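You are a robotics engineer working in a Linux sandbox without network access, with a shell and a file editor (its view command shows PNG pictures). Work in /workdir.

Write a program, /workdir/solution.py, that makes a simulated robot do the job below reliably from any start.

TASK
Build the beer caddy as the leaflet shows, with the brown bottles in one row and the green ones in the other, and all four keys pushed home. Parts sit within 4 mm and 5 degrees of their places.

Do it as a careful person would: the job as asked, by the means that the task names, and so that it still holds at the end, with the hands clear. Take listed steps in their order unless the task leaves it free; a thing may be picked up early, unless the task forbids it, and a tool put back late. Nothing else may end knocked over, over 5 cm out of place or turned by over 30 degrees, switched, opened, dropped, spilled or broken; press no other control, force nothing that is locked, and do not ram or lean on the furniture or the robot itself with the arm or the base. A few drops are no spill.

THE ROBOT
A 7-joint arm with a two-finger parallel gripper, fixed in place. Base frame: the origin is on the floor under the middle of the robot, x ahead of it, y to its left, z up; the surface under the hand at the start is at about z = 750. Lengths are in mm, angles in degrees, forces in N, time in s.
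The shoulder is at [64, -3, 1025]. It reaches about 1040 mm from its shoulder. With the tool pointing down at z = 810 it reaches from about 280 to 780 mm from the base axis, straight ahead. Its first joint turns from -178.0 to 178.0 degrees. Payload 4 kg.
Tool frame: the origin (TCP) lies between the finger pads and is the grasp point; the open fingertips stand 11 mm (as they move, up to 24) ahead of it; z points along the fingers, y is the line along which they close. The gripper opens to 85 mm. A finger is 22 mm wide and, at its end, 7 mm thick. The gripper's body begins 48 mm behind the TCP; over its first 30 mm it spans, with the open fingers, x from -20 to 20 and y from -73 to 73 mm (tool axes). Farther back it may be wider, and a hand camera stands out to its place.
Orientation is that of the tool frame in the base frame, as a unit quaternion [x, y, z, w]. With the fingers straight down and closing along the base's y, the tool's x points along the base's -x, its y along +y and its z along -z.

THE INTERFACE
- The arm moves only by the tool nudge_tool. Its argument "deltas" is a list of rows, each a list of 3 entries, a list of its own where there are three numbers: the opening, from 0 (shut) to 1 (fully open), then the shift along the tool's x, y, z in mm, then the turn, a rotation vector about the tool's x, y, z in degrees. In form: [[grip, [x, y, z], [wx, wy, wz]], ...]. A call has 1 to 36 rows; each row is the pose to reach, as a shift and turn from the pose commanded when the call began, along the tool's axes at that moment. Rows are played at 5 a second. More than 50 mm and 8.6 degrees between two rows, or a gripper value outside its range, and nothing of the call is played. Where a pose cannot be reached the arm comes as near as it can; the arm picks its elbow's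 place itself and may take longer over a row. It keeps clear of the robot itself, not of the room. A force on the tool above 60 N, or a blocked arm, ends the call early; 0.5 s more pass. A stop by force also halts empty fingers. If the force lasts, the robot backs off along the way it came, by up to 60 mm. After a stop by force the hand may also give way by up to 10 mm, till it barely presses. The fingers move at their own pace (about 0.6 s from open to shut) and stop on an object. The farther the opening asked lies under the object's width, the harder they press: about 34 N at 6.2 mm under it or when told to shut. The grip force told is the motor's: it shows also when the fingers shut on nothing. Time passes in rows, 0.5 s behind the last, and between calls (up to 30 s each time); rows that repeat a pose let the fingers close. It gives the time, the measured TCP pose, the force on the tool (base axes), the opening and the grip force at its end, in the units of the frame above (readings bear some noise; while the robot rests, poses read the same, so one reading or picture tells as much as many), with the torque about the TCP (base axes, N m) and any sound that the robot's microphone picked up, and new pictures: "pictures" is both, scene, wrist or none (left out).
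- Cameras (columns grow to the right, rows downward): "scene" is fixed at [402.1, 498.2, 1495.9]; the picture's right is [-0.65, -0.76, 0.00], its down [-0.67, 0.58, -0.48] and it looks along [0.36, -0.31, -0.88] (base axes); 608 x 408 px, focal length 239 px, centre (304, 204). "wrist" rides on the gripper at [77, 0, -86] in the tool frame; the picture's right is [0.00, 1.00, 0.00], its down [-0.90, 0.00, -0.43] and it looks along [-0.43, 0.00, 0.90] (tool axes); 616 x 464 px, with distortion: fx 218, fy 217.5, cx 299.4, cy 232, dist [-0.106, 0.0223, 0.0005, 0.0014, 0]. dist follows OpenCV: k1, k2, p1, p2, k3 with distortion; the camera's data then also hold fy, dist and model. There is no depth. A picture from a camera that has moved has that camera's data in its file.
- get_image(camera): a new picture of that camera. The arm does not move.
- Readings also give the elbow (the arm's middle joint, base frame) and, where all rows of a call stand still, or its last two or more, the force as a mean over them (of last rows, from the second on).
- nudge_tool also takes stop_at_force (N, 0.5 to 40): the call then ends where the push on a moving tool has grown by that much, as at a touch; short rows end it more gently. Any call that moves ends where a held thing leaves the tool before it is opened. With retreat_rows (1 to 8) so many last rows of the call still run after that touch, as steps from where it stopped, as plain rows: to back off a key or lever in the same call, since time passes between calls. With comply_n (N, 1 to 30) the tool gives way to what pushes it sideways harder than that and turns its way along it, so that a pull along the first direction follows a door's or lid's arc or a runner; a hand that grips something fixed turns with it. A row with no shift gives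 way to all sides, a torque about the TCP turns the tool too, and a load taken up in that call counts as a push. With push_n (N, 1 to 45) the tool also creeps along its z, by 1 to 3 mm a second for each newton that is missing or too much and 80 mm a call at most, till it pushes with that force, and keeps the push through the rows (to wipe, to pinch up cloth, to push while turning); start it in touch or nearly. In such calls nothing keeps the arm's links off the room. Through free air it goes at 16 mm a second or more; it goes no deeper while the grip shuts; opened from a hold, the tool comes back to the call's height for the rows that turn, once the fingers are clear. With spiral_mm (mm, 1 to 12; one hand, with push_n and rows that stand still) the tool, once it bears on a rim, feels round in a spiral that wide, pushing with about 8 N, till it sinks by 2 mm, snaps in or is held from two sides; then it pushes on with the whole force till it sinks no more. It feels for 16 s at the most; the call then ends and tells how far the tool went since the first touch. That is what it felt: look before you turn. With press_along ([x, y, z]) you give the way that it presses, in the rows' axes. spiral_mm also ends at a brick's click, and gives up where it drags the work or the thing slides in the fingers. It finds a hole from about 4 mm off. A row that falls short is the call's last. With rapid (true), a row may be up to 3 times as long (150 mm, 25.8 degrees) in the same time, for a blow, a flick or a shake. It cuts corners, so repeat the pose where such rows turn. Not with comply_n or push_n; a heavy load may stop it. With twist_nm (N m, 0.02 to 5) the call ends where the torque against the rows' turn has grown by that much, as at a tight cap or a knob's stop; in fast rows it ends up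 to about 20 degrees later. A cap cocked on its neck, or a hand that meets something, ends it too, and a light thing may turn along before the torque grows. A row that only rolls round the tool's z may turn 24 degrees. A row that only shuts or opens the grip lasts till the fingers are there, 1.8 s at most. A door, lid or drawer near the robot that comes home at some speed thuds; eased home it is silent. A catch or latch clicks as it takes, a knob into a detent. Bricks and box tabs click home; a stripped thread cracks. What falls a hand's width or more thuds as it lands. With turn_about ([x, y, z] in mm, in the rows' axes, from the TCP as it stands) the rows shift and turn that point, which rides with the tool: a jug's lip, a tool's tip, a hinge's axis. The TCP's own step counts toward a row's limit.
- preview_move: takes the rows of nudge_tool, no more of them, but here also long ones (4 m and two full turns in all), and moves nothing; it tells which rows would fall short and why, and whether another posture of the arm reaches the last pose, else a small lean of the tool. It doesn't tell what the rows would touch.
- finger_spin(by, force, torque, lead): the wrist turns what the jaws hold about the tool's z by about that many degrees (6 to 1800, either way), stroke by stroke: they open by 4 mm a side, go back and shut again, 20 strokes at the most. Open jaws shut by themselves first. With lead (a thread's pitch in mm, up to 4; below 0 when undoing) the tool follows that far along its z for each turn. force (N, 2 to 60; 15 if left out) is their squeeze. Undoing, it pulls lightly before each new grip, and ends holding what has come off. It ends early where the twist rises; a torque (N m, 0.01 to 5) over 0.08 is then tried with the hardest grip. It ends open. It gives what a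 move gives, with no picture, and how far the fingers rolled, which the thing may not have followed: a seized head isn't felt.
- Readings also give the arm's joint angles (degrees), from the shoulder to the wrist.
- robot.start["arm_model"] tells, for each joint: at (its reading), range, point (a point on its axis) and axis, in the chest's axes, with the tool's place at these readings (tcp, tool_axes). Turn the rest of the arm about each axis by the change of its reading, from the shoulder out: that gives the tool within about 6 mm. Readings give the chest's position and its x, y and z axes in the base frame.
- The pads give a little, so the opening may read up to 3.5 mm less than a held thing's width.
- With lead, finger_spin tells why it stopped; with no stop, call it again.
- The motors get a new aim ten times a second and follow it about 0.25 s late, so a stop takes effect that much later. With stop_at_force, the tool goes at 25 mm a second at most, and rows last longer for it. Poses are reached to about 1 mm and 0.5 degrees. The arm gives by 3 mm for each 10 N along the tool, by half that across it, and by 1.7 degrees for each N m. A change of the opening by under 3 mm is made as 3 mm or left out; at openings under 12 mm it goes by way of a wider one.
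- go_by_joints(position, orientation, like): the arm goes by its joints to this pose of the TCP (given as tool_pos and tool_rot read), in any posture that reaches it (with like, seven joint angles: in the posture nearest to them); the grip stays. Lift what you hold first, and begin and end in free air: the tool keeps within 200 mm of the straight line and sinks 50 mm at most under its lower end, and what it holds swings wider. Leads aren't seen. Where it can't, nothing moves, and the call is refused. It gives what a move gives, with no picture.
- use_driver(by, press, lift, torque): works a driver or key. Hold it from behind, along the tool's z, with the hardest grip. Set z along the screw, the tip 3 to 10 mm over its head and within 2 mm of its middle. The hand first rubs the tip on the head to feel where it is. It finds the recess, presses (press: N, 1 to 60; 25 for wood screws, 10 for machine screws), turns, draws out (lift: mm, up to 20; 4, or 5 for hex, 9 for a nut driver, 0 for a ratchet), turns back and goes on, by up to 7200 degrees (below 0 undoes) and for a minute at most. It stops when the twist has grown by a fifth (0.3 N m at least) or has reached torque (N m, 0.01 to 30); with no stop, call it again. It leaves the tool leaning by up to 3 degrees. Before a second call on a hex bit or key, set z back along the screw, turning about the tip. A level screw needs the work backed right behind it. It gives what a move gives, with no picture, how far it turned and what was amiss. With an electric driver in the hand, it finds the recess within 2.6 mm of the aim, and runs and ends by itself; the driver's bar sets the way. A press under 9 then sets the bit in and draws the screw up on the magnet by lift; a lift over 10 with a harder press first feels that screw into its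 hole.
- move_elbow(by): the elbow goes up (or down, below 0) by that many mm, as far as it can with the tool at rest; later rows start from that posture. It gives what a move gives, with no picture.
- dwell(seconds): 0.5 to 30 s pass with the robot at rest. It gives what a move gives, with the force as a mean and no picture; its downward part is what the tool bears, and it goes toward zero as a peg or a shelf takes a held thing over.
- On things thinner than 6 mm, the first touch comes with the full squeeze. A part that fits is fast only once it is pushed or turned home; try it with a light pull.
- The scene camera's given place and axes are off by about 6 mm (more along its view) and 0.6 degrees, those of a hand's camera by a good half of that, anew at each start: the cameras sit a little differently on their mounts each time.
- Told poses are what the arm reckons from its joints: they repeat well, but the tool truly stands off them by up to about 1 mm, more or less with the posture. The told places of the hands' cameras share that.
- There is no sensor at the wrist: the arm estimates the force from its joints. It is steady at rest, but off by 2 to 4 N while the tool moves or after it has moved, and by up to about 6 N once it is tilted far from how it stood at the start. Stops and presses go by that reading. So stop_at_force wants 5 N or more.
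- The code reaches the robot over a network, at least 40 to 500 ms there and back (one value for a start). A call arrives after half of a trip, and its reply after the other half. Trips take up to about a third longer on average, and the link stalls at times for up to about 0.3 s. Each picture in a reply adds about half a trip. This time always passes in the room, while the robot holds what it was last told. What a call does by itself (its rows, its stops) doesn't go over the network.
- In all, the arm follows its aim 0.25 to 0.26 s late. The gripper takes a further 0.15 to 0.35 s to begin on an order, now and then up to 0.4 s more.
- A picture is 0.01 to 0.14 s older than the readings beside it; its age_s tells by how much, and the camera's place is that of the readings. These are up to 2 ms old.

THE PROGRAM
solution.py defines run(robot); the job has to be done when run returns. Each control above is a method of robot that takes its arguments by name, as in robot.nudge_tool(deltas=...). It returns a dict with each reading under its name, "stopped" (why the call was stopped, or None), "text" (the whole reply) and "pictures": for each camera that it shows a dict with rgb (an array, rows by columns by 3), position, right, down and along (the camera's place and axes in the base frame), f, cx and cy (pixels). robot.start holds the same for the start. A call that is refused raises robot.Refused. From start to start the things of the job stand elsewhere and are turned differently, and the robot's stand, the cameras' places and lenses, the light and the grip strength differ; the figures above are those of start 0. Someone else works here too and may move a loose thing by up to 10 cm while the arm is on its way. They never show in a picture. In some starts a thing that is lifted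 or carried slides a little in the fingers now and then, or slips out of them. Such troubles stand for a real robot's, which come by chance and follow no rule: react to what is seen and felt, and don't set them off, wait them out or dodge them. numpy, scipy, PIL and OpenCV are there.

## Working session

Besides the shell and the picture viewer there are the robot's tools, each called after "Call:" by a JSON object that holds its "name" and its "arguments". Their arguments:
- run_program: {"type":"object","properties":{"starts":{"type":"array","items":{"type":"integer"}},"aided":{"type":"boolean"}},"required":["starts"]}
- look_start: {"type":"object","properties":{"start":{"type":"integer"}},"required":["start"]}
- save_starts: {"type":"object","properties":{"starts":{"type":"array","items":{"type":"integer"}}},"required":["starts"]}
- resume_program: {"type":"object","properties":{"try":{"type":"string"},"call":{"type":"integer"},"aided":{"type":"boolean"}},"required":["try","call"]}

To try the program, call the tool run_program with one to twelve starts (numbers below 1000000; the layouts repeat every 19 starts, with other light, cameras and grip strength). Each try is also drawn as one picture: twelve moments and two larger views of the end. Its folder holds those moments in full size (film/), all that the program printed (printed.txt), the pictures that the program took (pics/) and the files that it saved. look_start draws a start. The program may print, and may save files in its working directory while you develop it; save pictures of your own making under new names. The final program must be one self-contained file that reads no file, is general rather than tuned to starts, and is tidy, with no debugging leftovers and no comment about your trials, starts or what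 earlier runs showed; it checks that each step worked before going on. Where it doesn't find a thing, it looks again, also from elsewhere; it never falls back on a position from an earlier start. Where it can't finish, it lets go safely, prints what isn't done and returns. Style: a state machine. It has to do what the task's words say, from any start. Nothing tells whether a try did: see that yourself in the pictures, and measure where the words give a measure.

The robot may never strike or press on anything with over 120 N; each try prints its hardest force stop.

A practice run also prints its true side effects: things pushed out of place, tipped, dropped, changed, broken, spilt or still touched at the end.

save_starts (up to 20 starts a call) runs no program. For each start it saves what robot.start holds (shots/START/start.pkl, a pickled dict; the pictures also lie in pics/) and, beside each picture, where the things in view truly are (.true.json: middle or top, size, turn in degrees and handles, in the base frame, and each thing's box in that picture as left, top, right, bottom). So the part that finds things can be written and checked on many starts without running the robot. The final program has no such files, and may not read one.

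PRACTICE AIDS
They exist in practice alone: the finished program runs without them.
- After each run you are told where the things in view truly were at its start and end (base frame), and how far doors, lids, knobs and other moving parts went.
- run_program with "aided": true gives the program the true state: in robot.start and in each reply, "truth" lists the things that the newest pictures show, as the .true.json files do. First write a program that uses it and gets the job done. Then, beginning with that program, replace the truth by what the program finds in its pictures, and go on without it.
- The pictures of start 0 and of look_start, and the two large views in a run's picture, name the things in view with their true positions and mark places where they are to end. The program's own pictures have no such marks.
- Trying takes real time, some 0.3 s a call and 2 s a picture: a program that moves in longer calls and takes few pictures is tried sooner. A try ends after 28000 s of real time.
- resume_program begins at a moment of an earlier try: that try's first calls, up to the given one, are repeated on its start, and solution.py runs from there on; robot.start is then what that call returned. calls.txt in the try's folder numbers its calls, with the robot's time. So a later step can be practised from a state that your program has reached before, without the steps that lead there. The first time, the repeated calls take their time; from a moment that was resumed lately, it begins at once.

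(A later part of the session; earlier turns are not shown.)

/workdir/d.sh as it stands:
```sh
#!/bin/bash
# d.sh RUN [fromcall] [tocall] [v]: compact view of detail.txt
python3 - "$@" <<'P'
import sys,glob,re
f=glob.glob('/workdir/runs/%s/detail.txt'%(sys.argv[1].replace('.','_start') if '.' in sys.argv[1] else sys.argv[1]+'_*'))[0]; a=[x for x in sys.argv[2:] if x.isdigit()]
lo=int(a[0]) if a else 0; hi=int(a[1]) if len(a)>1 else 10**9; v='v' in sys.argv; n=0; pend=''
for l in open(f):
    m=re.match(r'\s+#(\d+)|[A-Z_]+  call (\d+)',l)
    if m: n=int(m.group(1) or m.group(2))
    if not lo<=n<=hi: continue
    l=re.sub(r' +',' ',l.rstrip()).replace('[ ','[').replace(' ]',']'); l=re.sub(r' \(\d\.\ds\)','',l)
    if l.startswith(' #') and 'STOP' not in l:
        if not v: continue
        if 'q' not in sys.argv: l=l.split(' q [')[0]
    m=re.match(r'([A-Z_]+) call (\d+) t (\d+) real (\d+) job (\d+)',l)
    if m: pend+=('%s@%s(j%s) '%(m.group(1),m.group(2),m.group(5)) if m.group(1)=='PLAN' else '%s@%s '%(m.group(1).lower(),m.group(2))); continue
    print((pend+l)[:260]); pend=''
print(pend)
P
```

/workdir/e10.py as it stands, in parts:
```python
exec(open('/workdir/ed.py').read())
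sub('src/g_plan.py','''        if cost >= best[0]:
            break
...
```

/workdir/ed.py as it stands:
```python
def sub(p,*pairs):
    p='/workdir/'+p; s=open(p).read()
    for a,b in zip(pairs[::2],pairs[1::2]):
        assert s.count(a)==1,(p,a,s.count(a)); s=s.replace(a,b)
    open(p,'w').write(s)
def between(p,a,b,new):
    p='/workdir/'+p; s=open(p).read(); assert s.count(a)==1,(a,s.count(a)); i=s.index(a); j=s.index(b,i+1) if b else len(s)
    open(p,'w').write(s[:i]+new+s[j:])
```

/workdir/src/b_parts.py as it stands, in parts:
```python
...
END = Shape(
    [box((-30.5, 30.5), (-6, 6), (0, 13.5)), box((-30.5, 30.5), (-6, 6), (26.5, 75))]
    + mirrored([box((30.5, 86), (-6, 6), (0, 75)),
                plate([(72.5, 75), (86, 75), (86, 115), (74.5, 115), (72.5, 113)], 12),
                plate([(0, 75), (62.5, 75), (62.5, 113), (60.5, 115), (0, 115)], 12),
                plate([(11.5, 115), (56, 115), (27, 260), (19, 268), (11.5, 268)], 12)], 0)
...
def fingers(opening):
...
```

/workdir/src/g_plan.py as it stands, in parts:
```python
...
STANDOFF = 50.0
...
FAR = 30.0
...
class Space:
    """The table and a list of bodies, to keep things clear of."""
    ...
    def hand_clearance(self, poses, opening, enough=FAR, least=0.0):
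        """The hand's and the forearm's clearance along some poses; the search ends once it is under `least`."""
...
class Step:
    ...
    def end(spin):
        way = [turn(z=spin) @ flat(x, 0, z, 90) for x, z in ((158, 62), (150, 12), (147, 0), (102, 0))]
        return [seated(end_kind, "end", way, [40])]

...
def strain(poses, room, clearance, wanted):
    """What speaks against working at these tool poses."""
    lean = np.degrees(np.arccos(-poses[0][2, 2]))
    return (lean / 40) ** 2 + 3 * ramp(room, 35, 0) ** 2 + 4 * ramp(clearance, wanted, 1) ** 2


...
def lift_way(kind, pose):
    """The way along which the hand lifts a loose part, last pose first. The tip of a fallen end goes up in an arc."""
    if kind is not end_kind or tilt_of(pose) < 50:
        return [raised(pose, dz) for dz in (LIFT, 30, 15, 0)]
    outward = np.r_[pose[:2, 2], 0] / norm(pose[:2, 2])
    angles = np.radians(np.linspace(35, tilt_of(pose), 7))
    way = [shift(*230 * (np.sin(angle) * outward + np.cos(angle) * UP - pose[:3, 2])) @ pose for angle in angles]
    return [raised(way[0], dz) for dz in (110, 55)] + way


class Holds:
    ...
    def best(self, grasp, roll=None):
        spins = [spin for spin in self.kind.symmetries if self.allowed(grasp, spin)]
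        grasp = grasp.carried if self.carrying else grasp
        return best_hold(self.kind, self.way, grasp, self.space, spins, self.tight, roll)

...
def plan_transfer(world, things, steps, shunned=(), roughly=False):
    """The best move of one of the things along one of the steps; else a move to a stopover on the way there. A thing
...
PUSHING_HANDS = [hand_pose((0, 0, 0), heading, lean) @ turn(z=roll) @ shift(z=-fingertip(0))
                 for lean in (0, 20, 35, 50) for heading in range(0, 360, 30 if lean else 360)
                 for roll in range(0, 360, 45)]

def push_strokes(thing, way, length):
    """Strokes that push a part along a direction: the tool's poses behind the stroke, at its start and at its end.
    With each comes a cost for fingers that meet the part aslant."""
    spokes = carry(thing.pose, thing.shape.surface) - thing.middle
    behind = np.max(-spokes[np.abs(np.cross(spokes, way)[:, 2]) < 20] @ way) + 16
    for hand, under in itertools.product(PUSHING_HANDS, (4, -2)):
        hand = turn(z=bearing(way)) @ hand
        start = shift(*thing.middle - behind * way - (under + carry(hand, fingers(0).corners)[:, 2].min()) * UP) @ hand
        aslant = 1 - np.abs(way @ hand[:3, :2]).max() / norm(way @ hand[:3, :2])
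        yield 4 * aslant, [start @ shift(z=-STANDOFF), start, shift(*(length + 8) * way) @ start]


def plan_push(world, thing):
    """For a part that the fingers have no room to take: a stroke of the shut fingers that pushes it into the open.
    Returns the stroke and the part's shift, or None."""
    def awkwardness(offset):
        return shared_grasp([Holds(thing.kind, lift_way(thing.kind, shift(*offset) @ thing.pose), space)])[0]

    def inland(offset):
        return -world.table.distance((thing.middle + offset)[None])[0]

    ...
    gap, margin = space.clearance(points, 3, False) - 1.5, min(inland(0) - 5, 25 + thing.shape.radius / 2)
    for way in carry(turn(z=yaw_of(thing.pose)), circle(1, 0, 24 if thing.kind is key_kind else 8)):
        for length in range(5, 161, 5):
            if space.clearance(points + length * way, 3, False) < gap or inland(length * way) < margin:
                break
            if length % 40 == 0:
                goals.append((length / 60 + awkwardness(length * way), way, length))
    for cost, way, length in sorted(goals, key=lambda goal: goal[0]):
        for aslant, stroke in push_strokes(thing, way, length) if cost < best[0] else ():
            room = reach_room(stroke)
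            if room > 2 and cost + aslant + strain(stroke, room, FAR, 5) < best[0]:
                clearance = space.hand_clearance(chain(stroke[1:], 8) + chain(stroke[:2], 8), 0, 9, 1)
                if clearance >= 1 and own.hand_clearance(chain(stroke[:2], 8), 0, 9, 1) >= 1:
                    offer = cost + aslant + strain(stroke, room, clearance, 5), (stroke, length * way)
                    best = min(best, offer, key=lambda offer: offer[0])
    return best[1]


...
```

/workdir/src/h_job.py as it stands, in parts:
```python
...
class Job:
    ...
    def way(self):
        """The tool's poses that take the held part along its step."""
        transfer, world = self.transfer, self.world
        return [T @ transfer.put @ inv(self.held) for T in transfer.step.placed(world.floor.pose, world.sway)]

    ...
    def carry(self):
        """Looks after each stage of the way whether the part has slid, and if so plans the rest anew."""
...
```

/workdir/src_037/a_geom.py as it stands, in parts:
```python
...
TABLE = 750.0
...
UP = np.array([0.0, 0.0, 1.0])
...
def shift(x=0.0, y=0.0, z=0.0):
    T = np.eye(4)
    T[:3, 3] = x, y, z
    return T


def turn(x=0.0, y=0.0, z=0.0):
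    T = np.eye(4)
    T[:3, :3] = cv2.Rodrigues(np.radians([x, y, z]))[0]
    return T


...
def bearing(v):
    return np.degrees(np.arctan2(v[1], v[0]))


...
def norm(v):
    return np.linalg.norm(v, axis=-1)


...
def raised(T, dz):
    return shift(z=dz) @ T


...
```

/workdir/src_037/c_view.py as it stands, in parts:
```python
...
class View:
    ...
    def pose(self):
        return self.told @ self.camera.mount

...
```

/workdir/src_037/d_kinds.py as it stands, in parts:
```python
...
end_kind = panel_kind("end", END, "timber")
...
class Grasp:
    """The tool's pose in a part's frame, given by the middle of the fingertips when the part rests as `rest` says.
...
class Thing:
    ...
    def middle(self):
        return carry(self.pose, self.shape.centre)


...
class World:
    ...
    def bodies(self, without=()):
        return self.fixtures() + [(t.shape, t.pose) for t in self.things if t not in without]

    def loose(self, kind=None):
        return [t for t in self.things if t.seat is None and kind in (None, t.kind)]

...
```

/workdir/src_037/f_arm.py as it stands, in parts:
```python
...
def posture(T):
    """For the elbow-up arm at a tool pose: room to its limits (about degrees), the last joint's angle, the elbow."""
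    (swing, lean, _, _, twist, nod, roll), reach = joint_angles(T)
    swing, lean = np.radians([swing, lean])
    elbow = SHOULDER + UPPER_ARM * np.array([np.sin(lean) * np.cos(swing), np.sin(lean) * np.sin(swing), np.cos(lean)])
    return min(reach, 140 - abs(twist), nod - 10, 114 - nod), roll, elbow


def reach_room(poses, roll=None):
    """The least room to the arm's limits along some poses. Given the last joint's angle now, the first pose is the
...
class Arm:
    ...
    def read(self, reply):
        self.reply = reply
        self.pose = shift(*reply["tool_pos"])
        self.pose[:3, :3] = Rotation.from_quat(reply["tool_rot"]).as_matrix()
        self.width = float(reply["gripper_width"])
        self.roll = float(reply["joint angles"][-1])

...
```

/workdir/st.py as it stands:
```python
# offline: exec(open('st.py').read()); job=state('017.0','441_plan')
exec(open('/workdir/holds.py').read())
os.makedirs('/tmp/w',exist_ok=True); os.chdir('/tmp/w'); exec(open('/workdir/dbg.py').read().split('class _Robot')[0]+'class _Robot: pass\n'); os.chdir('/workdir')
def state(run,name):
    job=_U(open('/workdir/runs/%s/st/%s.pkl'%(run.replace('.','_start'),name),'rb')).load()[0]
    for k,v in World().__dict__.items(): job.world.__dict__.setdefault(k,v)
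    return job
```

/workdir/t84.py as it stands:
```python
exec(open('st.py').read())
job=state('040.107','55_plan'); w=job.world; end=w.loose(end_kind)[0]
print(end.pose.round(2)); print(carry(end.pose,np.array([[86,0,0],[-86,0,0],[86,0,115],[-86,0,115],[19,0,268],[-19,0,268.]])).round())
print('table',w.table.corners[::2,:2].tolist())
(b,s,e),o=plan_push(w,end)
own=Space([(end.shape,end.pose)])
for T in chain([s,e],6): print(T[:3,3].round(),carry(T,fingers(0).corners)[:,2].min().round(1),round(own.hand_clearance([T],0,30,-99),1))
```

```bash
cd /workdir && cat > /tmp/e.py <<'E'
exec(open('ed.py').read())
between('src/g_plan.py','def push_strokes(','def plan_push(','''def push_strokes(thing, way, length):
    """Strokes that push a part along a direction: the tool's poses behind the stroke, at its start and at its end.
    With each comes a cost for fingers that meet the part aslant, or so high that they may pass over it."""
    spokes = carry(thing.pose, thing.shape.surface) - thing.middle
    behind = thing.middle - (np.max(-spokes[np.abs(np.cross(spokes, way)[:, 2]) < 20] @ way) + 16) * way
    for hand, height in itertools.product(PUSHING_HANDS, (TABLE + 3, behind[2] - 4, behind[2] + 2)):
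        hand = turn(z=bearing(way)) @ hand
        start = shift(*behind[:2], height - carry(hand, fingers(0).corners)[:, 2].min()) @ hand
        aslant = 1 - np.abs(way @ hand[:3, :2]).max() / norm(way @ hand[:3, :2])
        yield (4 * aslant + (height - TABLE) / 10,
               [start @ shift(z=-STANDOFF), start, shift(*(length + 8) * way) @ start])


''')
sub('src/g_plan.py','''        for aslant, stroke in push_strokes(thing, way, length) if cost < best[0] else ():
            room = reach_room(stroke)
            if room > 2 and cost + aslant + strain(stroke, room, FAR, 5) < best[0]:''','''        for toll, stroke in push_strokes(thing, way, length) if cost < best[0] else ():
            room = reach_room(stroke)
            if room > 2 and cost + toll + strain(stroke, room, FAR, 5) < best[0]:''','offer = cost + aslant + strain','offer = cost + toll + strain')
E
cat ed.py; python3 /tmp/e.py; sed -n '/^def push_strokes/,/^def viewpoint/p' src/g_plan.py; cat holds.py | head -20
```

```text
def sub(p,*pairs):
    p='/workdir/'+p; s=open(p).read()
    for a,b in zip(pairs[::2],pairs[1::2]):
        assert s.count(a)==1,(p,a,s.count(a)); s=s.replace(a,b)
    open(p,'w').write(s)
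def between(p,a,b,new):
    p='/workdir/'+p; s=open(p).read(); assert s.count(a)==1,(a,s.count(a)); i=s.index(a); j=s.index(b,i+1) if b else len(s)
    open(p,'w').write(s[:i]+new+s[j:])
def push_strokes(thing, way, length):
    """Strokes that push a part along a direction: the tool's poses behind the stroke, at its start and at its end.
    With each comes a cost for fingers that meet the part aslant, or so high that they may pass over it."""
    spokes = carry(thing.pose, thing.shape.surface) - thing.middle
    behind = thing.middle - (np.max(-spokes[np.abs(np.cross(spokes, way)[:, 2]) < 20] @ way) + 16) * way
    for hand, height in itertools.product(PUSHING_HANDS, (TABLE + 3, behind[2] - 4, behind[2] + 2)):
        hand = turn(z=bearing(way)) @ hand
        start = shift(*behind[:2], height - carry(hand, fingers(0).corners)[:, 2].min()) @ hand
        aslant = 1 - np.abs(way @ hand[:3, :2]).max() / norm(way @ hand[:3, :2])
        yield (4 * aslant + (height - TABLE) / 10,
               [start @ shift(z=-STANDOFF), start, shift(*(length + 8) * way) @ start])


def plan_push(world, thing):
    """For a part that the fingers have no room to take: a stroke of the shut fingers that pushes it into the open.
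    Returns the stroke and the part's shift, or None."""
    def awkwardness(offset):
        return shared_grasp([Holds(thing.kind, lift_way(thing.kind, shift(*offset) @ thing.pose), space)])[0]

    def inland(offset):
        return -world.table.distance((thing.middle + offset)[None])[0]

    space, own = Space(world.bodies([thing])), Space([(thing.shape, thing.pose)])
    if awkwardness((0, 0, 0)) < 4:
        return None
    points, goals, best = carry(raised(thing.pose, 1), thing.shape.surface), [], (np.inf, None)
    gap, margin = space.clearance(points, 3, False) - 1.5, min(inland(0) - 5, 25 + thing.shape.radius / 2)
    for way in carry(turn(z=yaw_of(thing.pose)), circle(1, 0, 24 if thing.kind is key_kind else 8)):
        for length in range(5, 161, 5):
            if space.clearance(points + length * way, 3, False) < gap or inland(length * way) < margin:
                break
            if length % 40 == 0:
                goals.append((length / 60 + awkwardness(length * way), way, length))
    for cost, way, length in sorted(goals, key=lambda goal: goal[0]):
        for toll, stroke in push_strokes(thing, way, length) if cost < best[0] else ():
            room = reach_room(stroke)
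            if room > 2 and cost + toll + strain(stroke, room, FAR, 5) < best[0]:
                clearance = space.hand_clearance(chain(stroke[1:], 8) + chain(stroke[:2], 8), 0, 9, 1)
                if clearance >= 1 and own.hand_clearance(chain(stroke[:2], 8), 0, 9, 1) >= 1:
                    offer = cost + toll + strain(stroke, room, clearance, 5), (stroke, length * way)
                    best = min(best, offer, key=lambda offer: offer[0])
    return best[1]


def viewpoint(world, arm, thing, earlier, distances, pitches=(0, 25)):
import sys; _a=sys.argv; sys.argv=['x','017.1']; exec(open('show.py').read().split("if __name__")[0]); sys.argv=_a
import re,time
KINDS={k.shape:k for k in (floor_kind,end_kind,side_kind,long_kind,short_kind,handle_kind,key_kind,brown_kind)}
def records(pattern,name='hold'):
    for run in sorted(glob.glob('/workdir/runs/'+pattern)):
        if not os.path.exists(run+'/log.pkl'): continue
        L=pickle.load(open(run+'/log.pkl','rb')); txt=open(run+'/detail.txt').read()
        for i,r in enumerate(L):
            if r['name']!=name or 'told' not in r: continue
            m=re.search(r'\[%d\] %s pic.*?T-est \[(.*?)\] yaw \S+ tilt (\d+)/(\S+)'%(i,name),txt)
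            if not m: continue
            th=[(globals()[n],T) for n,T in r['things']]
            x=re.search(r'\[%d\] hold pic \d+ xzp \[(.*?)\]'%i,txt); r['xzp']=np.array(x.group(1).split(),float) if x else None
            yield '%s.%s[%d]'%(run.split('/')[-1][:3],run.split('start')[-1],i),r['things'][0][0],r,run,th,np.array(m.group(1).split(),float),float(m.group(2))
```

```bash
cd /workdir && sed -i 's/(TABLE + 3, behind\[2\] - 4, behind\[2\] + 2)/(TABLE + 4, behind[2] - 4, behind[2] + 2)/' src/g_plan.py && ./mk.sh && (OMP_NUM_THREADS=1 timeout 400 python3 t84.py & OMP_NUM_THREADS=1 timeout 400 python3 t82.py k; wait); cat rs.sh mkd.sh mkres.py
```

```text
2808 solution.py
[[   1.     0.     0.   512.9]
 [   0.    -0.1   -1.  -491.6]
 [  -0.     1.    -0.1  796.9]
 [   0.     0.     0.     1. ]]
[[ 599. -491.  797.]
 [ 427. -492.  797.]
 [ 599. -605.  779.]
 [ 427. -606.  780.]
 [ 533. -756.  756.]
 [ 495. -757.  756.]]
table [[1048.0, 594.0], [325.0, 594.0], [325.0, -606.0], [631.0, -672.0], [766.0, -690.0], [802.0, -690.0], [1027.0, -459.0], [1036.0, -441.0], [1048.0, 180.0]]
[ 574. -674.  782.] 754.0 1.5
[ 570. -670.  782.] 754.0 0.5
[ 566. -666.  782.] 754.0 -2.6
[ 561. -661.  782.] 754.0 -5.9
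[ 557. -657.  782.] 754.0 -5.8
[ 553. -653.  782.] 754.0 -5.5
[ 549. -649.  782.] 754.0 -5.9
[ 544. -645.  782.] 754.0 -5.8
[ 540. -640.  782.] 754.0 -6.0
spots [[505.0, 400.0], [430.0, 400.0], [580.0, 400.0], [530.0, 325.0], [680.0, 100.0], [480.0, 275.0], [680.0, 25.0], [430.0, 325.0], [680.0, -50.0], [580.0, 275.0], [630.0, 350.0], [380.0, 600.0], [430.0, 550.0], [730.0, 200.0]]
[526.9 397.5 765. ]
start [807. 207. 786.] dir [ 0.3 -0.1 -0.9] offset [-113.  -40.    0.] room 19 7.797977447509766
#!/bin/bash
# rs.sh RUN[.start] CALL_STATE STOP : build for resume
cd /workdir; r=${1/./_start}; [[ $1 == *.* ]] || r="$1_*"; ./mkd.sh ${3:-None} $(ls runs/$r/st/$2*.pkl | head -1)
#!/bin/bash
# mkd.sh [STOP job] [resume pickle] -> dev solution.py
cd /workdir; ./mk.sh dbg.py
[ -n "$1" ] && echo "STOP = $1" >> solution.py
[ -n "$2" ] && echo "RESUME = '$(base64 -w0 $2)'" >> solution.py
true
# mkres.py RUN.start STATE newname [code] -> /tmp/res.pkl
exec(open('/workdir/st.py').read())
job=state(sys.argv[1],sys.argv[2]); exec(sys.argv[4] if len(sys.argv)>4 else '')
job.arm.robot=_Robot()
with open('/tmp/res.pkl','wb') as f: _P(f).dump((job,sys.argv[3],0))
```

```bash
cd /workdir && head -5 runs/040_start107/calls.txt; sed -n 138,148p runs/040_start107/calls.txt | cut -c1-150; ./rs.sh 040.107 55_plan 2
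```

```text
1 0.2 s get_image
2 5.5 s nudge_tool
3 10.2 s nudge_tool
4 10.5 s get_image
5 13.5 s nudge_tool
138 421.0 s nudge_tool
139 424.9 s nudge_tool
140 425.2 s get_image
141 427.5 s nudge_tool
142 427.7 s get_image
143 466.9 s nudge_tool
144 468.4 s nudge_tool
145 471.5 s nudge_tool
146 475.0 s nudge_tool
147 477.9 s nudge_tool
148 479.3 s nudge_tool
2948 solution.py
```

Call:
{"name": "resume_program", "arguments": {"try": "040_start107", "call": 142, "aided": true}}

```text
start 107: the program ran to its end; ended at 1178 s after 204 calls; force stops 0; side effects: none; picture: runs/041_start107/film.png
truly, at the start (base frame, mm): caddy floor middle [575.0, -36.0, 763.0], turned 1.0 degrees; caddy end middle [515.0, -487.0, 892.0], turned -90.0 degrees; caddy side middle [515.0, -399.0, 798.0], turned 0.0 degrees; short divider middle [435.0, -267.0, 788.0], turned -90.0 degrees; caddy end middle [515.0, -443.0, 892.0], turned -90.0 degrees; caddy side middle [515.0, -355.0, 798.0], turned 0.0 degrees; short divider middle [595.0, -267.0, 788.0], turned -90.0 degrees; long divider middle [515.0, -311.0, 790.0], turned 0.0 degrees; caddy handle middle [512.0, 226.0, 778.0], turned -5.0 degrees; wedge key middle [505.0, 173.0, 780.0], turned -122.0 degrees; wedge key middle [417.0, 114.0, 757.0], turned 44.0 degrees; wedge key middle [604.0, 179.0, 780.0], turned -62.0 degrees; wedge key middle [747.0, 141.0, 772.0], turned 140.0 degrees; amber ale bottle middle [397.0, 299.0, 853.0], turned 28.0 degrees; amber ale bottle middle [517.0, 295.0, 853.0], turned -95.0 degrees; amber ale bottle middle [634.0, 281.0, 853.0], turned -35.0 degrees
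truly, at the end (base frame, mm): caddy floor middle [494.0, -53.0, 763.0], turned 80.0 degrees; caddy end middle [432.0, -571.0, 775.0], turned 90.0 degrees; caddy side middle [515.0, -399.0, 798.0], turned 0.0 degrees; short divider middle [435.0, -267.0, 788.0], turned -90.0 degrees; caddy end middle [511.0, 48.0, 884.0], turned -99.0 degrees; caddy side middle [515.0, -355.0, 798.0], turned 0.0 degrees; short divider middle [595.0, -267.0, 788.0], turned -90.0 degrees; long divider middle [515.0, -311.0, 790.0], turned 0.0 degrees; caddy handle middle [512.0, 226.0, 778.0], turned -5.0 degrees; wedge key middle [505.0, 173.0, 780.0], turned -122.0 degrees; wedge key middle [417.0, 114.0, 757.0], turned 44.0 degrees; wedge key middle [604.0, 179.0, 780.0], turned -62.0 degrees; wedge key middle [747.0, 141.0, 772.0], turned 140.0 degrees; amber ale bottle middle [397.0, 299.0, 853.0], turned 28.0 degrees; amber ale bottle middle [517.0, 295.0, 853.0], turned -95.0 degrees; amber ale bottle middle [634.0, 281.0, 853.0], turned -35.0 degrees
Trouble: there is no way to go on with the end
Trouble: there is no way to go on with the end
Trouble: there is no way to go on with the end
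Trouble: there is no way to go on with the end
Trouble: there is no way to go on with the end
Trouble: there is no way to go on with the end
Trouble: there is no way to go on with the end
Trouble: there is no way to go on with the end
Trouble: there is no way to go on with the end
Trouble: there is no way to go on with the end
Trouble: there is no way to go on with the end
Not done: end, floor key, floor key, side, side, long divider, short divider, short divider, brown bottle, brown bottle, brown bottle, green bottle, green bottle, green bottle, handle into one end, handle into the other end, handle key, handle key
END job 1 calls 259 t 1178 real 907
```

```bash
cd /workdir && ./d.sh 041.107 0 400 | cut -c1-220 | head -90
```

```text
PLAN@55(j1)  plan None
 plan None
make_room@55  push end [513.5 -624. 776.4] [-28.4 28.1 0.]
examine@61  UNEXPECTED caddy end [488.0, -606.0, 770.0] yaw 90.0 tilt 98 off 12
 [0] panel pic 70 end at [487.4 -606.1 776.5] z [-4. 99. -15.] sh 0.89 n 1449 score 1.88 T-est [0.8 -6.4 0.7] yaw 10.2 tilt 98/98.5 (30.2s)
PLAN@70(j1)  plan None
 plan None
make_room@70  push end [487.4 -606.1 776.5] [-78.7 14.1 0.]
examine@77  UNEXPECTED caddy end [432.0, -571.0, 775.0] yaw 90.0 tilt 97 off 31
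 [1] panel pic 86 end at [430.4 -571.7 775.1] z [-9. 99. -13.] sh 0.84 n 1407 score 1.80 T-est [1. -0.2 -1.4] yaw 32.7 tilt 97/97.5 (45.2s)
PLAN@86(j1)  plan None
 plan None
make_room@86  push end [430.4 -571.7 775.1] None
TROUBLE there is no way to go on with the end
recover@86 rise@87 survey@87  check_panels []
 [2] key pic 103 score 0.99 at [416.9 113.1 757.] z [-100. 0. 0.] T-est [-0. 0. -0.9] yaw -39.2 tilt 90/90.0
 [3] key pic 103 score 0.95 at [604.4 178.4 780.] z [0. 0. 100.] T-est [37.7 194.5 -23.] yaw 14.0 tilt 90/0.0
 [4] key pic 103 score 0.90 at [747.3 140.5 772.] z [0. 0. 100.] T-est [213.5 253.4 -15.] yaw -0.7 tilt 90/0.0
 [5] key pic 103 score 0.75 at [505.3 172. 780.] z [0. 0. 100.] T-est [-96.7 42.5 -23.] yaw -13.1 tilt 90/0.0
 [6] stock pic 103 ['handl 511,225 t0', 'short 434,-268 t0', 'short 594,-268 t0', 'long 514,-312 t0', 'side 514,-356 t0', 'side 514,-400 t0', 'end 430,-571 t97', 'brown 517,294 t0', 'brown 633,280 t0', 'brown 397,298 t0'
examine@103 PLAN@103(j1)  plan None
 plan None
make_room@103  push end [430.4 -571.7 775.1] None
TROUBLE there is no way to go on with the end
recover@103 rise@104 survey@104  check_panels []
 [7] key pic 120 score 1.01 at [416.3 113. 757.] z [-100. 0. 0.] T?
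 [8] key pic 120 score 0.81 at [747.2 140.7 772.] z [0. 0. 100.] T?
 [9] key pic 120 score 0.87 at [505. 171.7 780.] z [0. 0. 100.] T?
 [10] key pic 120 score 0.92 at [604.3 178.5 780.] z [0. 0. 100.] T?
 [11] stock pic 120 ['handl 511,225 t0', 'short 434,-268 t0', 'short 594,-268 t0', 'long 514,-312 t0', 'side 514,-356 t0', 'side 514,-400 t0', 'end 430,-571 t97', 'brown 633,279 t0', 'brown 517,294 t0', 'brown 397,298 t0
examine@120 PLAN@120(j1)  plan None
 plan None
make_room@120  push end [430.4 -571.7 775.1] None
TROUBLE there is no way to go on with the end
recover@120 rise@121 survey@121  check_panels []
 [12] key pic 137 score 0.93 at [604.1 178.7 780.] z [0. 0. 100.] T-est [0.3 -0. 0.] yaw 1.4 tilt 0/0.0
 [13] key pic 137 score 0.71 at [747.8 140.6 772.] z [0. 0. 100.] T-est [0.9 0.2 0.] yaw 1.4 tilt 0/0.0
 [14] key pic 137 score 0.72 at [505.3 172. 780.] z [0. 0. 100.] T-est [57.4 -80.6 0.] yaw -30.6 tilt 0/0.0
 [15] key pic 137 score 0.87 at [417. 113.4 757.] z [-100. 0. 0.] T-est [-23. 176.7 -89.8] yaw 35.6 tilt 0/90.0
 [16] stock pic 137 ['handl 511,225 t0', 'short 434,-267 t0', 'short 594,-267 t0', 'long 514,-311 t0', 'side 514,-355 t0', 'side 514,-399 t0', 'end 430,-571 t97', 'brown 517,294 t0', 'brown 633,280 t0', 'brown 398,298 t0
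examine@137 PLAN@137(j1)  plan None
 plan None
make_room@137  push end [430.4 -571.7 775.1] None
TROUBLE there is no way to go on with the end
recover@137 rise@138 survey@138  check_panels []
 [17] key pic 154 score 0.92 at [505.2 171.8 780.] z [0. 0. 100.] T?
 [18] key pic 154 score 0.91 at [747.3 140.6 772.] z [0. 0. 100.] T?
 [19] key pic 154 score 0.96 at [604. 178.2 780.] z [0. 0. 100.] T?
 [20] key pic 154 score 0.94 at [416.6 113.1 757.] z [-100. 0. 0.] T?
 [21] stock pic 154 ['handl 511,226 t0', 'short 434,-268 t0', 'short 594,-267 t0', 'long 514,-312 t0', 'side 514,-356 t0', 'side 514,-400 t0', 'end 430,-571 t97', 'brown 517,293 t0', 'brown 633,280 t0', 'brown 397,298 t0
examine@154 PLAN@154(j1)  plan None
 plan None
make_room@154  push end [430.4 -571.7 775.1] None
TROUBLE there is no way to go on with the end
recover@154 rise@155 survey@155  check_panels []
 [22] key pic 171 score 1.06 at [416.8 113.1 757.] z [-100. 0. 0.] T?
 [23] key pic 171 score 0.78 at [747.6 140.3 772.] z [0. 0. 100.] T?
 [24] key pic 171 score 0.92 at [604.4 177.9 780.] z [0. 0. 100.] T?
 [25] key pic 171 score 0.69 at [505.3 171.6 780.] z [0. 0. 100.] T?
 [26] stock pic 171 ['handl 511,225 t0', 'short 434,-268 t0', 'short 594,-268 t0', 'long 514,-312 t0', 'side 514,-356 t0', 'side 514,-400 t0', 'end 430,-571 t97', 'brown 398,298 t0', 'brown 517,293 t0', 'brown 633,279 t0
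examine@171 PLAN@171(j1)  plan None
 plan None
make_room@171  push end [430.4 -571.7 775.1] None
TROUBLE there is no way to go on with the end
recover@171 rise@172 survey@172  check_panels []
 [27] key pic 188 score 1.09 at [416.7 112.9 757.] z [-100. 0. 0.] T?
 [28] key pic 188 score 0.89 at [747.4 140.3 772.] z [0. 0. 100.] T?
 [29] key pic 188 score 0.88 at [603.9 178.4 780.] z [0. 0. 100.] T?
 [30] key pic 188 score 0.67 at [505.2 171.7 780.] z [0. 0. 100.] T?
 [31] stock pic 188 ['handl 511,225 t0', 'short 434,-268 t0', 'short 594,-268 t0', 'long 514,-312 t0', 'side 514,-356 t0', 'side 514,-400 t0', 'end 430,-571 t97', 'brown 517,293 t0', 'brown 633,280 t0', 'brown 397,298 t0
examine@188 PLAN@188(j1)  plan None
 plan None
make_room@188  push end [430.4 -571.7 775.1] None
TROUBLE there is no way to go on with the end
recover@188 rise@189 survey@189  check_panels []
 [32] key pic 205 score 1.01 at [416.8 113. 757.] z [-100. 0. 0.] T-est [-0. 0. -1.] yaw -38.6 tilt 90/90.0
 [33] key pic 205 score 0.87 at [505.7 171.5 780.] z [0. 0. 100.] T-est [-94.3 47.8 -23.] yaw -15.9 tilt 90/0.0
 [34] key pic 205 score 0.94 at [604.1 178.4 780.] z [0. 0. 100.] T-est [-95.1 -113.1 -8.] yaw 24.6 tilt 0/0.0
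 [35] key pic 205 score 0.70 at [747. 140.7 772.] z [0. 0. 100.] T-est [0.2 -0.2 0.] yaw -1.9 tilt 0/0.0
 [36] stock pic 205 ['handl 511,225 t0', 'short 434,-268 t0', 'short 594,-268 t0', 'long 514,-312 t0', 'side 514,-356 t0', 'side 514,-400 t0', 'end 430,-571 t97', 'brown 517,293 t0', 'brown 633,280 t0', 'brown 398,298 t0
examine@205 PLAN@205(j1)  plan None
 plan None
make_room@205  push end [430.4 -571.7 775.1] None
TROUBLE there is no way to go on with the end
recover@205 rise@206 survey@206  check_panels []
 [37] key pic 223 score 0.86 at [747.9 140.2 772.] z [0. 0. 100.] T-est [132.1 69.1 8.] yaw -19.3 tilt 0/0.0
 [38] key pic 223 score 0.94 at [603.8 178.2 780.] z [0. 0. 100.] T-est [0.7 -0.5 0.] yaw 4.8 tilt 0/0.0
 [39] key pic 223 score 0.66 at [505.1 172.3 780.] z [0. 0. 100.] T-est [55.7 -82. 0.] yaw -31.7 tilt 0/0.0
 [40] key pic 223 score 0.75 at [416.8 113. 757.] z [-100. 0. 0.] T-est [-0. 0.1 -1.] yaw -38.5 tilt 90/90.0
 [41] stock pic 223 ['handl 511,224 t0', 'short 434,-267 t0', 'short 594,-267 t0', 'long 514,-311 t0', 'side 514,-355 t0', 'side 514,-399 t0', 'end 430,-571 t97', 'brown 633,279 t0', 'brown 517,294 t0', 'brown 398,298 t0
```

```bash
cd /workdir && cat src/d_kinds.py | sed -n 1,140p; ls runs/041_start107/st | head
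```

```text
# ---------------------------------------------------------------- kinds of parts, and the world

class Kind:
    """A sort of part: its shape, points (colour, points) by which it is known, and the turns that leave it the same."""

    def __init__(self, name, shape, marks, spins=(0, 180)):
        self.name, self.shape, self.marks = name, shape, marks
        self.symmetries = [turn(z=spin) for spin in spins]
        self.grasps = []


def bottle_kind(name, glass, cap):
    body = np.vstack([circle(r, z, 6) for r, z in ((23, 8), (23, 55), (23, 100), (14, 130), (9, 160), (9, 178))])
    return Kind(name, BOTTLE, [(glass, body), (cap, circle(10, 190, 8))], range(0, 360, 15))


def panel_kind(name, shape, colour):
    points = box(*map(np.linspace, shape.low + 4, shape.high - 4, (11, 2, 5)))
    points = np.unique(points * (1, shape is HANDLE, 1) + 0.0, axis=0)
    return Kind(name, shape, [(colour, points[shape.distance(points) < -1])])


floor_kind = Kind("floor", FLOOR, [])
end_kind = panel_kind("end", END, "timber")
side_kind = panel_kind("side", SIDE, "paint")
long_kind = panel_kind("long divider", LONG, "pale")
short_kind = panel_kind("short divider", SHORT, "pale")
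handle_kind = panel_kind("handle", HANDLE, "walnut")
key_kind = Kind("key", KEY, [("orange", box((-4, 4), (-7, 7), (26, 40)))])
brown_kind = bottle_kind("brown bottle", "amber", "gold")
green_kind = bottle_kind("green bottle", "pale ale", "white")
BOTTLES = (brown_kind, green_kind)
SLATS = (side_kind, long_kind, short_kind)
handle_kind.symmetries += [spin @ shift(z=16) @ turn(x=180) for spin in handle_kind.symmetries]

RACK_SLOTS = ([(short_kind, shift(x, RACK_PITCH)) for x in (-80, 80)]
              + [(kind, shift(y=-RACK_PITCH * row))
                 for row, kind in enumerate((long_kind, side_kind, side_kind, end_kind, end_kind))])
HANDLE_REST = shift(z=12)


class Grasp:
    """The tool's pose in a part's frame, given by the middle of the fingertips when the part rests as `rest` says.
    A rough one serves for stopovers only. `tight` is the least clearance that will do, if not the usual one, and
    `carried` what the grasp turns into when the part is lifted."""

    def __init__(self, tip, heading, pitch, width, cost, gap=8.0, rough=False, rest=np.eye(4), tight=None):
        self.hold = inv(rest) @ hand_pose(tip, heading, pitch) @ shift(z=-fingertip(width))
        self.width, self.cost, self.rough, self.tight, self.carried = width, cost, rough, tight, self
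        self.opening = int(min(width + 2 * gap, 85))

    def depth(self, shape):
        """How far the part reaches in between the pads, where 5 mm of their width bear on it."""
        back = np.arange(0.5, 24)
        inside = self.width / 2 - 0.3
        pads = box((inside, -inside), np.arange(-10.5, 11), fingertip(self.width) - back)[:, (1, 0, 2)]
        borne = (shape.distance(carry(self.hold, pads)) < 0).reshape(2, -1, len(back)).sum(1) >= 5
        return np.max(back * borne, 1).min()


def edge_grasps(z, width, xs, gap=8.0):
    """Grasps of a panel's top edge. From the first of the places along it, the camera sees the panel's corners best."""
    return [Grasp((x, 0, z), 0, pitch, width, abs(x - xs[0]) / 20 + abs(pitch) / 12, gap)
            for x in xs for pitch in PITCHES]


def fallen_grasps(shape):
    """Rough grasps of a side or divider: of its faces from all round, and from edge to edge as it lies flat. With the
    leaning ones of those, it can be stood on end."""
    (half, skin_depth, height), grasps = shape.high, []
    for u, v in itertools.product((-1, -0.5, 0, 0.5, 1), (-1, 0, 1)):
        out = np.trunc([u, v])
        swings = ((), (0, 25, -25), (0, 22, -22, 45, -45))[np.count_nonzero(out)]
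        for swing, (depth, gap, cost) in itertools.product(swings, ((12, 8, 1.0), (1, 4, 2.5))):
            pitch = np.arctan2(-out[0], out[1]) + np.radians(swing)
            tip = u * (half - 9) + depth * np.sin(pitch), 0, height / 2 + v * (height / 2 - 9) - depth * np.cos(pitch)
            grasps.append(Grasp(tip, 0, np.degrees(pitch), 2 * skin_depth, cost + abs(u) / 2, gap, True, tight=1.2))
    xs, gaps = np.linspace(7 - half, half - 7, int(half / 6)), (6, 2.5) if height < 80 else [6]
    for way, x, lean, below, gap in itertools.product((1, -1), xs, (0, 18, 33, 47, 60), (4, -0.8, -2.5), gaps):
        sin, cos = np.sin(np.radians(lean)), np.cos(np.radians(lean))
        tip = x - way * 11 * cos * bool(lean), -height / 2, 11 * sin - skin_depth - below
        cost = 1.5 + 5 * ramp(below, 0, -2.5) + (below < 0) + (6 - gap) / 2 + abs(x) / 50 + lean / 45
        if shape.distance(box((x - 4, x, x + 4), [0], (3, height - 3))).max() < 0:
            grasps.append(Grasp(tip, 90 - 90 * way, -lean, height, cost, gap, True, turn(x=90), 0.1))
    return grasps


def taper_grasps():
    """Rough grasps across the taper of a fallen end. They work as hinges: once lifted, the end hangs nearly upright."""
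    grasps, places = [], ((222, 72), (240, 65))
    for (z, width), way, pitch, below in itertools.product(places, (1, -1), (20, 0, -18, -36), (2, -1, -3)):
        tip = 0, -z, 11 * abs(np.sin(np.radians(pitch))) - 6 - below
        grasps.append(Grasp(tip, -90 * way, pitch, width, 2.5 - below / 2 - way / 2, 6, True, turn(x=90), 0.1))
        grasps[-1].carried = Grasp((0, 0, z - 8), -90 * way, pitch + 15 * way, width, 0, 6)
    return grasps


def key_grasps():
    """Grasps across either side of the head: in its middle, and keeping off the planes of one face and of the shoulder.
    Rough ones take a key that stands on its head or lies in a tight spot, across or from end to end."""
    grasps = []

    def add(tip, lean, width, cost, rest, gap=6.0, rough=False):
        pair = [Grasp(tip, 180, lean, width, cost, gap, rough, rest),
                Grasp(tip, 0, -lean, width, cost + 0.2, gap, rough, rest)]
        depth = pair[0].depth(KEY)
        for grasp in pair if depth > 3 else ():
            grasp.cost += 4 * ramp(depth, 7.5, 3)
            grasps.append(grasp)

    for upright, width, half in ((np.eye(4), 22, 7), (turn(z=90), 14, 11)):
        for lean in (0, 15, 25, 32, 40, 50, 60, 70, 80, 90):
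            sin, cos = np.sin(np.radians(lean)), np.cos(np.radians(lean))
            add((2.5 - half + 11 * cos, 0, 24.5 + 11 * sin), lean, width, 0.6, upright)
            if lean < 45:
                add((-7 * sin, 0, 33 - 7 * cos), lean, width, 0.0, upright)
        for lean in (125, 140, 160, 180):
            sin, cos = np.sin(np.radians(lean)), np.cos(np.radians(lean))
            add((2.5 - half - 11 * cos, 0, 41.5 - 11 * sin), lean, width, 1.5, upright, rough=True)
        for above, gap in itertools.product((2.5, 9.5 if half == 7 else 12.5), (6, 3.5)):
            cost = 2 + (6 - gap) / 2 + above / 8
            for lean, z in itertools.product((70, 90, 110), (26, 33, 40)):
                out = above - half + 11 * abs(np.cos(np.radians(lean)))
                add((out, 0, z), lean, width, cost + abs(z - 33) / 10, upright, gap, True)
            for lean in (0, 15, -15):
                across = turn(z=90) @ turn(y=-90) @ shift(z=-22) @ upright
                add((0, 0, above - half + 11 * abs(np.sin(np.radians(lean)))), lean, 44, cost + 1, across, gap, True)
    return grasps


PITCHES = (0, 12, -12, 24, -24, 36, -36)
floor_kind.grasps = [Grasp((x + 12 * way * np.sin(np.radians(pitch)), 0, 10), 90 - 90 * way, pitch, 60, abs(pitch) / 15)
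                     for x in (-117, 117) for way in (1, -1) for pitch in PITCHES]
end_kind.grasps = [Grasp((x + 19 * np.sin(np.radians(pitch)), 0, z - 19 * np.cos(np.radians(pitch))), 0, pitch, 12,
                         abs(pitch) / 15 + cost)
                   for x, z, cost in ((0, 249, 0), (-13, 255, 1), (13, 255, 1)) for pitch in PITCHES]
end_kind.grasps += taper_grasps()
side_kind.grasps = edge_grasps(52, 9, (62, 0)) + fallen_grasps(SIDE)
103_plan.pkl
103_recover.pkl
120_plan.pkl
120_recover.pkl
137_plan.pkl
137_recover.pkl
154_plan.pkl
154_recover.pkl
171_plan.pkl
171_recover.pkl
```

```bash
cd /workdir && OMP_NUM_THREADS=1 timeout 200 python3 show.py 041.107 1:0 1:1 1:2 full s=1 2>&1 | tail -3
```

```text
(no output)
```

View /workdir/v/a.png

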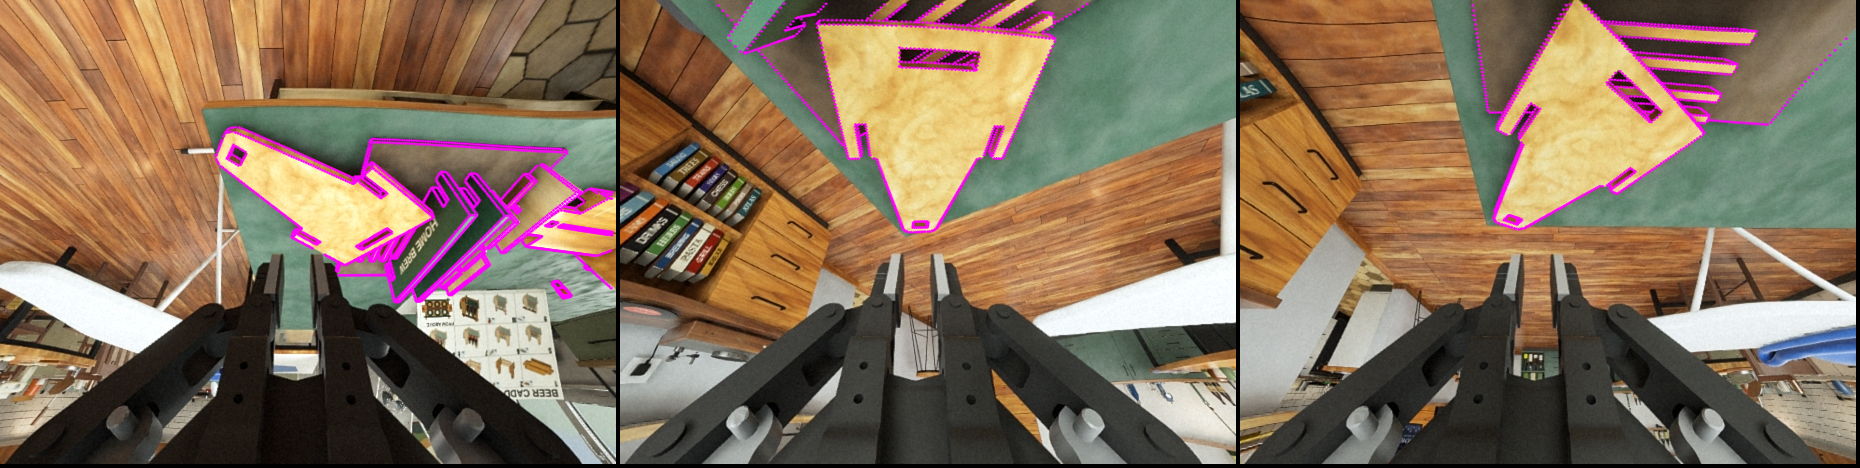

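```bash
cd /workdir && cat > t85.py <<'E'
exec(open('st.py').read())
for nm in ('55_plan','70_plan','86_plan'):
    job=state('040.107' if nm=='55_plan' else '041.107',nm); w=job.world; end=w.loose(end_kind)[0]
    space=Space(w.bodies([end])); way=lift_way(end_kind,end.pose)
    print(nm,end.middle.round(),carry(end.pose,(0,0,230)).round())
    out=[]
    for g in end_kind.grasps:
        if not g.rough: continue
        for spin in end_kind.symmetries:
            T=end.pose@spin@g.hold
            if T[2,2]>0: continue
            held=[W@spin@g.hold for W in reversed(way)]
            away=[held[0]@shift(z=-b) for b in np.linspace(0,STANDOFF,5)]
            out.append((round(min(posture(H)[0] for H in held+away),1),[round(posture(H)[0]) for H in held],round(posture(T)[1]),round(space.hand_clearance(away,g.opening,9,-9),1),g.width,T[:3,2].round(2).tolist()))
    for o in sorted(out,reverse=True)[:8]: print('  ',o)
E
OMP_NUM_THREADS=1 timeout 300 python3 t85.py
```

```text
55_plan [ 514. -624.  776.] [ 514. -719.  762.]
   (np.float64(-10.6), [0, -3, -3, -2, 1, 6, 13, 2, -11], -46, 9, 72, [0.0, -0.46, -0.89])
   (np.float64(-11.4), [-1, -3, -4, -2, 1, 5, 12, 1, -11], -46, 9, 72, [0.0, -0.46, -0.89])
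   (np.float64(-12.0), [-1, -3, -4, -3, 0, 5, 12, 1, -12], -45, 9, 72, [0.0, -0.46, -0.89])
   (np.float64(-15.7), [-7, -9, -10, -8, -5, 0, 7, -3, -16], -45, np.float64(6.9), 65, [0.0, -0.46, -0.89])
   (np.float64(-16.6), [-7, -10, -10, -9, -5, 0, 6, -4, -17], -45, 9, 65, [0.0, -0.46, -0.89])
   (np.float64(-17.2), [-7, -10, -10, -9, -6, -1, 6, -5, -17], -45, 9, 65, [0.0, -0.46, -0.89])
   (np.float64(-45.1), [-35, -38, -39, -38, -35, -29, -22, -33, -45], 144, 9, 72, [-0.0, -0.19, -0.98])
   (np.float64(-46.0), [-35, -39, -40, -38, -35, -30, -23, -34, -46], 144, 9, 72, [-0.0, -0.19, -0.98])
70_plan [ 487. -606.  776.] [ 470. -699.  762.]
   (np.float64(-9.4), [8, 6, 5, 5, 7, 10, 14, 3, -9], -60, np.float64(8.9), 72, [-0.11, -0.45, -0.89])
   (np.float64(-10.2), [8, 5, 4, 5, 6, 9, 13, 2, -10], -59, 9, 72, [-0.11, -0.45, -0.89])
   (np.float64(-10.8), [7, 5, 4, 4, 6, 9, 13, 2, -11], -59, 9, 72, [-0.11, -0.45, -0.89])
   (np.float64(-13.3), [2, 0, -1, 0, 2, 5, 10, -1, -13], -57, np.float64(5.8), 65, [-0.11, -0.45, -0.89])
   (np.float64(-14.2), [2, 0, -1, -1, 1, 4, 9, -2, -14], -57, np.float64(8.8), 65, [-0.11, -0.45, -0.89])
   (np.float64(-14.8), [2, 0, -1, -1, 1, 4, 8, -2, -15], -56, 9, 65, [-0.11, -0.45, -0.89])
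   (np.float64(-38.7), [-22, -25, -26, -26, -24, -20, -15, -26, -39], 133, 9, 72, [-0.07, -0.19, -0.98])
   (np.float64(-39.6), [-22, -25, -27, -26, -25, -21, -16, -27, -40], 133, 9, 72, [-0.07, -0.19, -0.98])
86_plan [ 430. -572.  775.] [ 378. -651.  763.]
   (np.float64(-10.8), [22, 20, 18, 17, 15, 13, 12, 1, -11], -84, np.float64(6.3), 72, [-0.32, -0.36, -0.88])
   (np.float64(-11.6), [21, 20, 18, 16, 14, 13, 11, 1, -12], -84, 9, 72, [-0.32, -0.36, -0.88])
   (np.float64(-12.0), [19, 17, 16, 14, 13, 11, 10, 0, -12], -82, np.float64(3.7), 65, [-0.32, -0.36, -0.88])
   (np.float64(-12.2), [21, 19, 18, 16, 14, 12, 11, 0, -12], -84, 9, 72, [-0.32, -0.36, -0.88])
   (np.float64(-12.9), [19, 17, 15, 14, 12, 11, 10, -1, -13], -82, np.float64(6.7), 65, [-0.32, -0.36, -0.88])
   (np.float64(-13.5), [18, 17, 15, 13, 12, 10, 9, -1, -13], -82, np.float64(8.6), 65, [-0.32, -0.36, -0.88])
   (np.float64(-27.6), [4, 2, 0, -2, -3, -4, -4, -15, -28], 112, np.float64(7.0), 72, [-0.19, -0.14, -0.97])
   (np.float64(-28.5), [4, 1, -1, -3, -4, -5, -5, -16, -29], 113, 9, 72, [-0.19, -0.14, -0.97])
```

```bash
cd /workdir && cat > /tmp/e.py <<'E'
exec(open('ed.py').read())
sub('src/g_plan.py','return [raised(way[0], dz) for dz in (110, 55)] + way','return [shift(*dz * (UP - 0.6 * outward)) @ way[0] for dz in (105, 55)] + way')
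sub('src/d_kinds.py','''(1, -1), (20, 0, -18, -36), (2, -1, -3)):
        tip = 0, -z, 11 * abs(np.sin(np.radians(pitch))) - 6 - below
        grasps.append(Grasp(tip, -90 * way, pitch, width, 2.5 - below / 2 - way / 2, 6, True, turn(x=90), 0.1))''','''(1, -1), (32, 20, 0, -18, -36), (2, -1, -3)):
        tip = 0, -z, 11 * abs(np.sin(np.radians(pitch))) - 6 - below
        cost = 2.5 - below / 2 - way / 2 + (pitch > 20)
        grasps.append(Grasp(tip, -90 * way, pitch, width, cost, 6, True, turn(x=90), 0.1))''')
E
python3 /tmp/e.py; ./mk.sh; cat > t86.py <<'E'
exec(open('st.py').read())
for nm in ('55_plan','70_plan','86_plan'):
    job=state('040.107' if nm=='55_plan' else '041.107',nm); w=job.world; end=w.loose(end_kind)[0]
    t=time.time(); tr=plan_transfer(w,[end],job.jobs[1])
    if tr:
        T=end.pose@tr.take@tr.grasp.hold
        print(nm,tr.step.title,tr.step.way[-1][:3,3].round(),tr.grasp.width,tr.grasp.cost,T[:3,2].round(2),T[:3,0].round(2),Space([(END,end.pose)]).hand_clearance([T],tr.grasp.opening,30,-9),time.time()-t)
    else: print(nm,None)
E
OMP_NUM_THREADS=1 timeout 500 python3 t86.py; OMP_NUM_THREADS=1 timeout 300 python3 t85.py | grep -A3 plan; grep -n "def _grasp\|persistent" -A6 dbg.py | head -60
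```

```text
2809 solution.py
55_plan None
70_plan set down the end [ 655. -125.  750.] 72 2.0 [-0.1 -0.5 -0.9] [-0.1 -0.9  0.5] 3.1312762833940866 0.8452305793762207
86_plan None
55_plan [ 514. -624.  776.] [ 514. -719.  762.]
   (np.float64(-3.3), [0, -3, -3, -2, 1, 6, 13, 12, 10], -46, 9, 72, [0.0, -0.46, -0.89])
   (np.float64(-3.7), [-1, -3, -4, -2, 1, 5, 12, 12, 9], -46, 9, 72, [0.0, -0.46, -0.89])
   (np.float64(-4.0), [-1, -3, -4, -3, 0, 5, 12, 11, 8], -45, 9, 72, [0.0, -0.46, -0.89])
--
70_plan [ 487. -606.  776.] [ 470. -699.  762.]
   (np.float64(4.7), [8, 6, 5, 5, 7, 10, 14, 11, 6], -60, np.float64(8.9), 72, [-0.11, -0.45, -0.89])
   (np.float64(4.3), [8, 5, 4, 5, 6, 9, 13, 10, 5], -59, 9, 72, [-0.11, -0.45, -0.89])
   (np.float64(4.1), [7, 5, 4, 4, 6, 9, 13, 10, 5], -59, 9, 72, [-0.11, -0.45, -0.89])
--
86_plan [ 430. -572.  775.] [ 378. -651.  763.]
   (np.float64(-6.3), [22, 20, 18, 17, 15, 13, 12, 4, -6], -84, np.float64(6.3), 72, [-0.32, -0.36, -0.88])
   (np.float64(-6.8), [19, 17, 16, 14, 13, 11, 10, 3, -7], -82, np.float64(3.7), 65, [-0.32, -0.36, -0.88])
   (np.float64(-7.1), [21, 20, 18, 16, 14, 13, 11, 3, -7], -84, 9, 72, [-0.32, -0.36, -0.88])
19:    def persistent_id(self, o):
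20-        if isinstance(o, _Robot): return 'robot'
21-        if isinstance(o, View): return 'none'
22-        return _IDS.get(id(o))
23-class _U(_pk.Unpickler):
24:    def persistent_load(self, n): return _R[0] if n == 'robot' else None if n == 'none' else _REG[n]
25-_R = [None]; _J = [None]; _SEEN = set()
26-class _Robot:
27-    def __init__(s, r, n=0): s.r, s.n, s.start, s.Refused, s.truth, s.t = r, n, r.start, r.Refused, None, 0
28-    def __getattr__(s, name):
29-        f = getattr(s.r, name)
30-        def call(**k):
```

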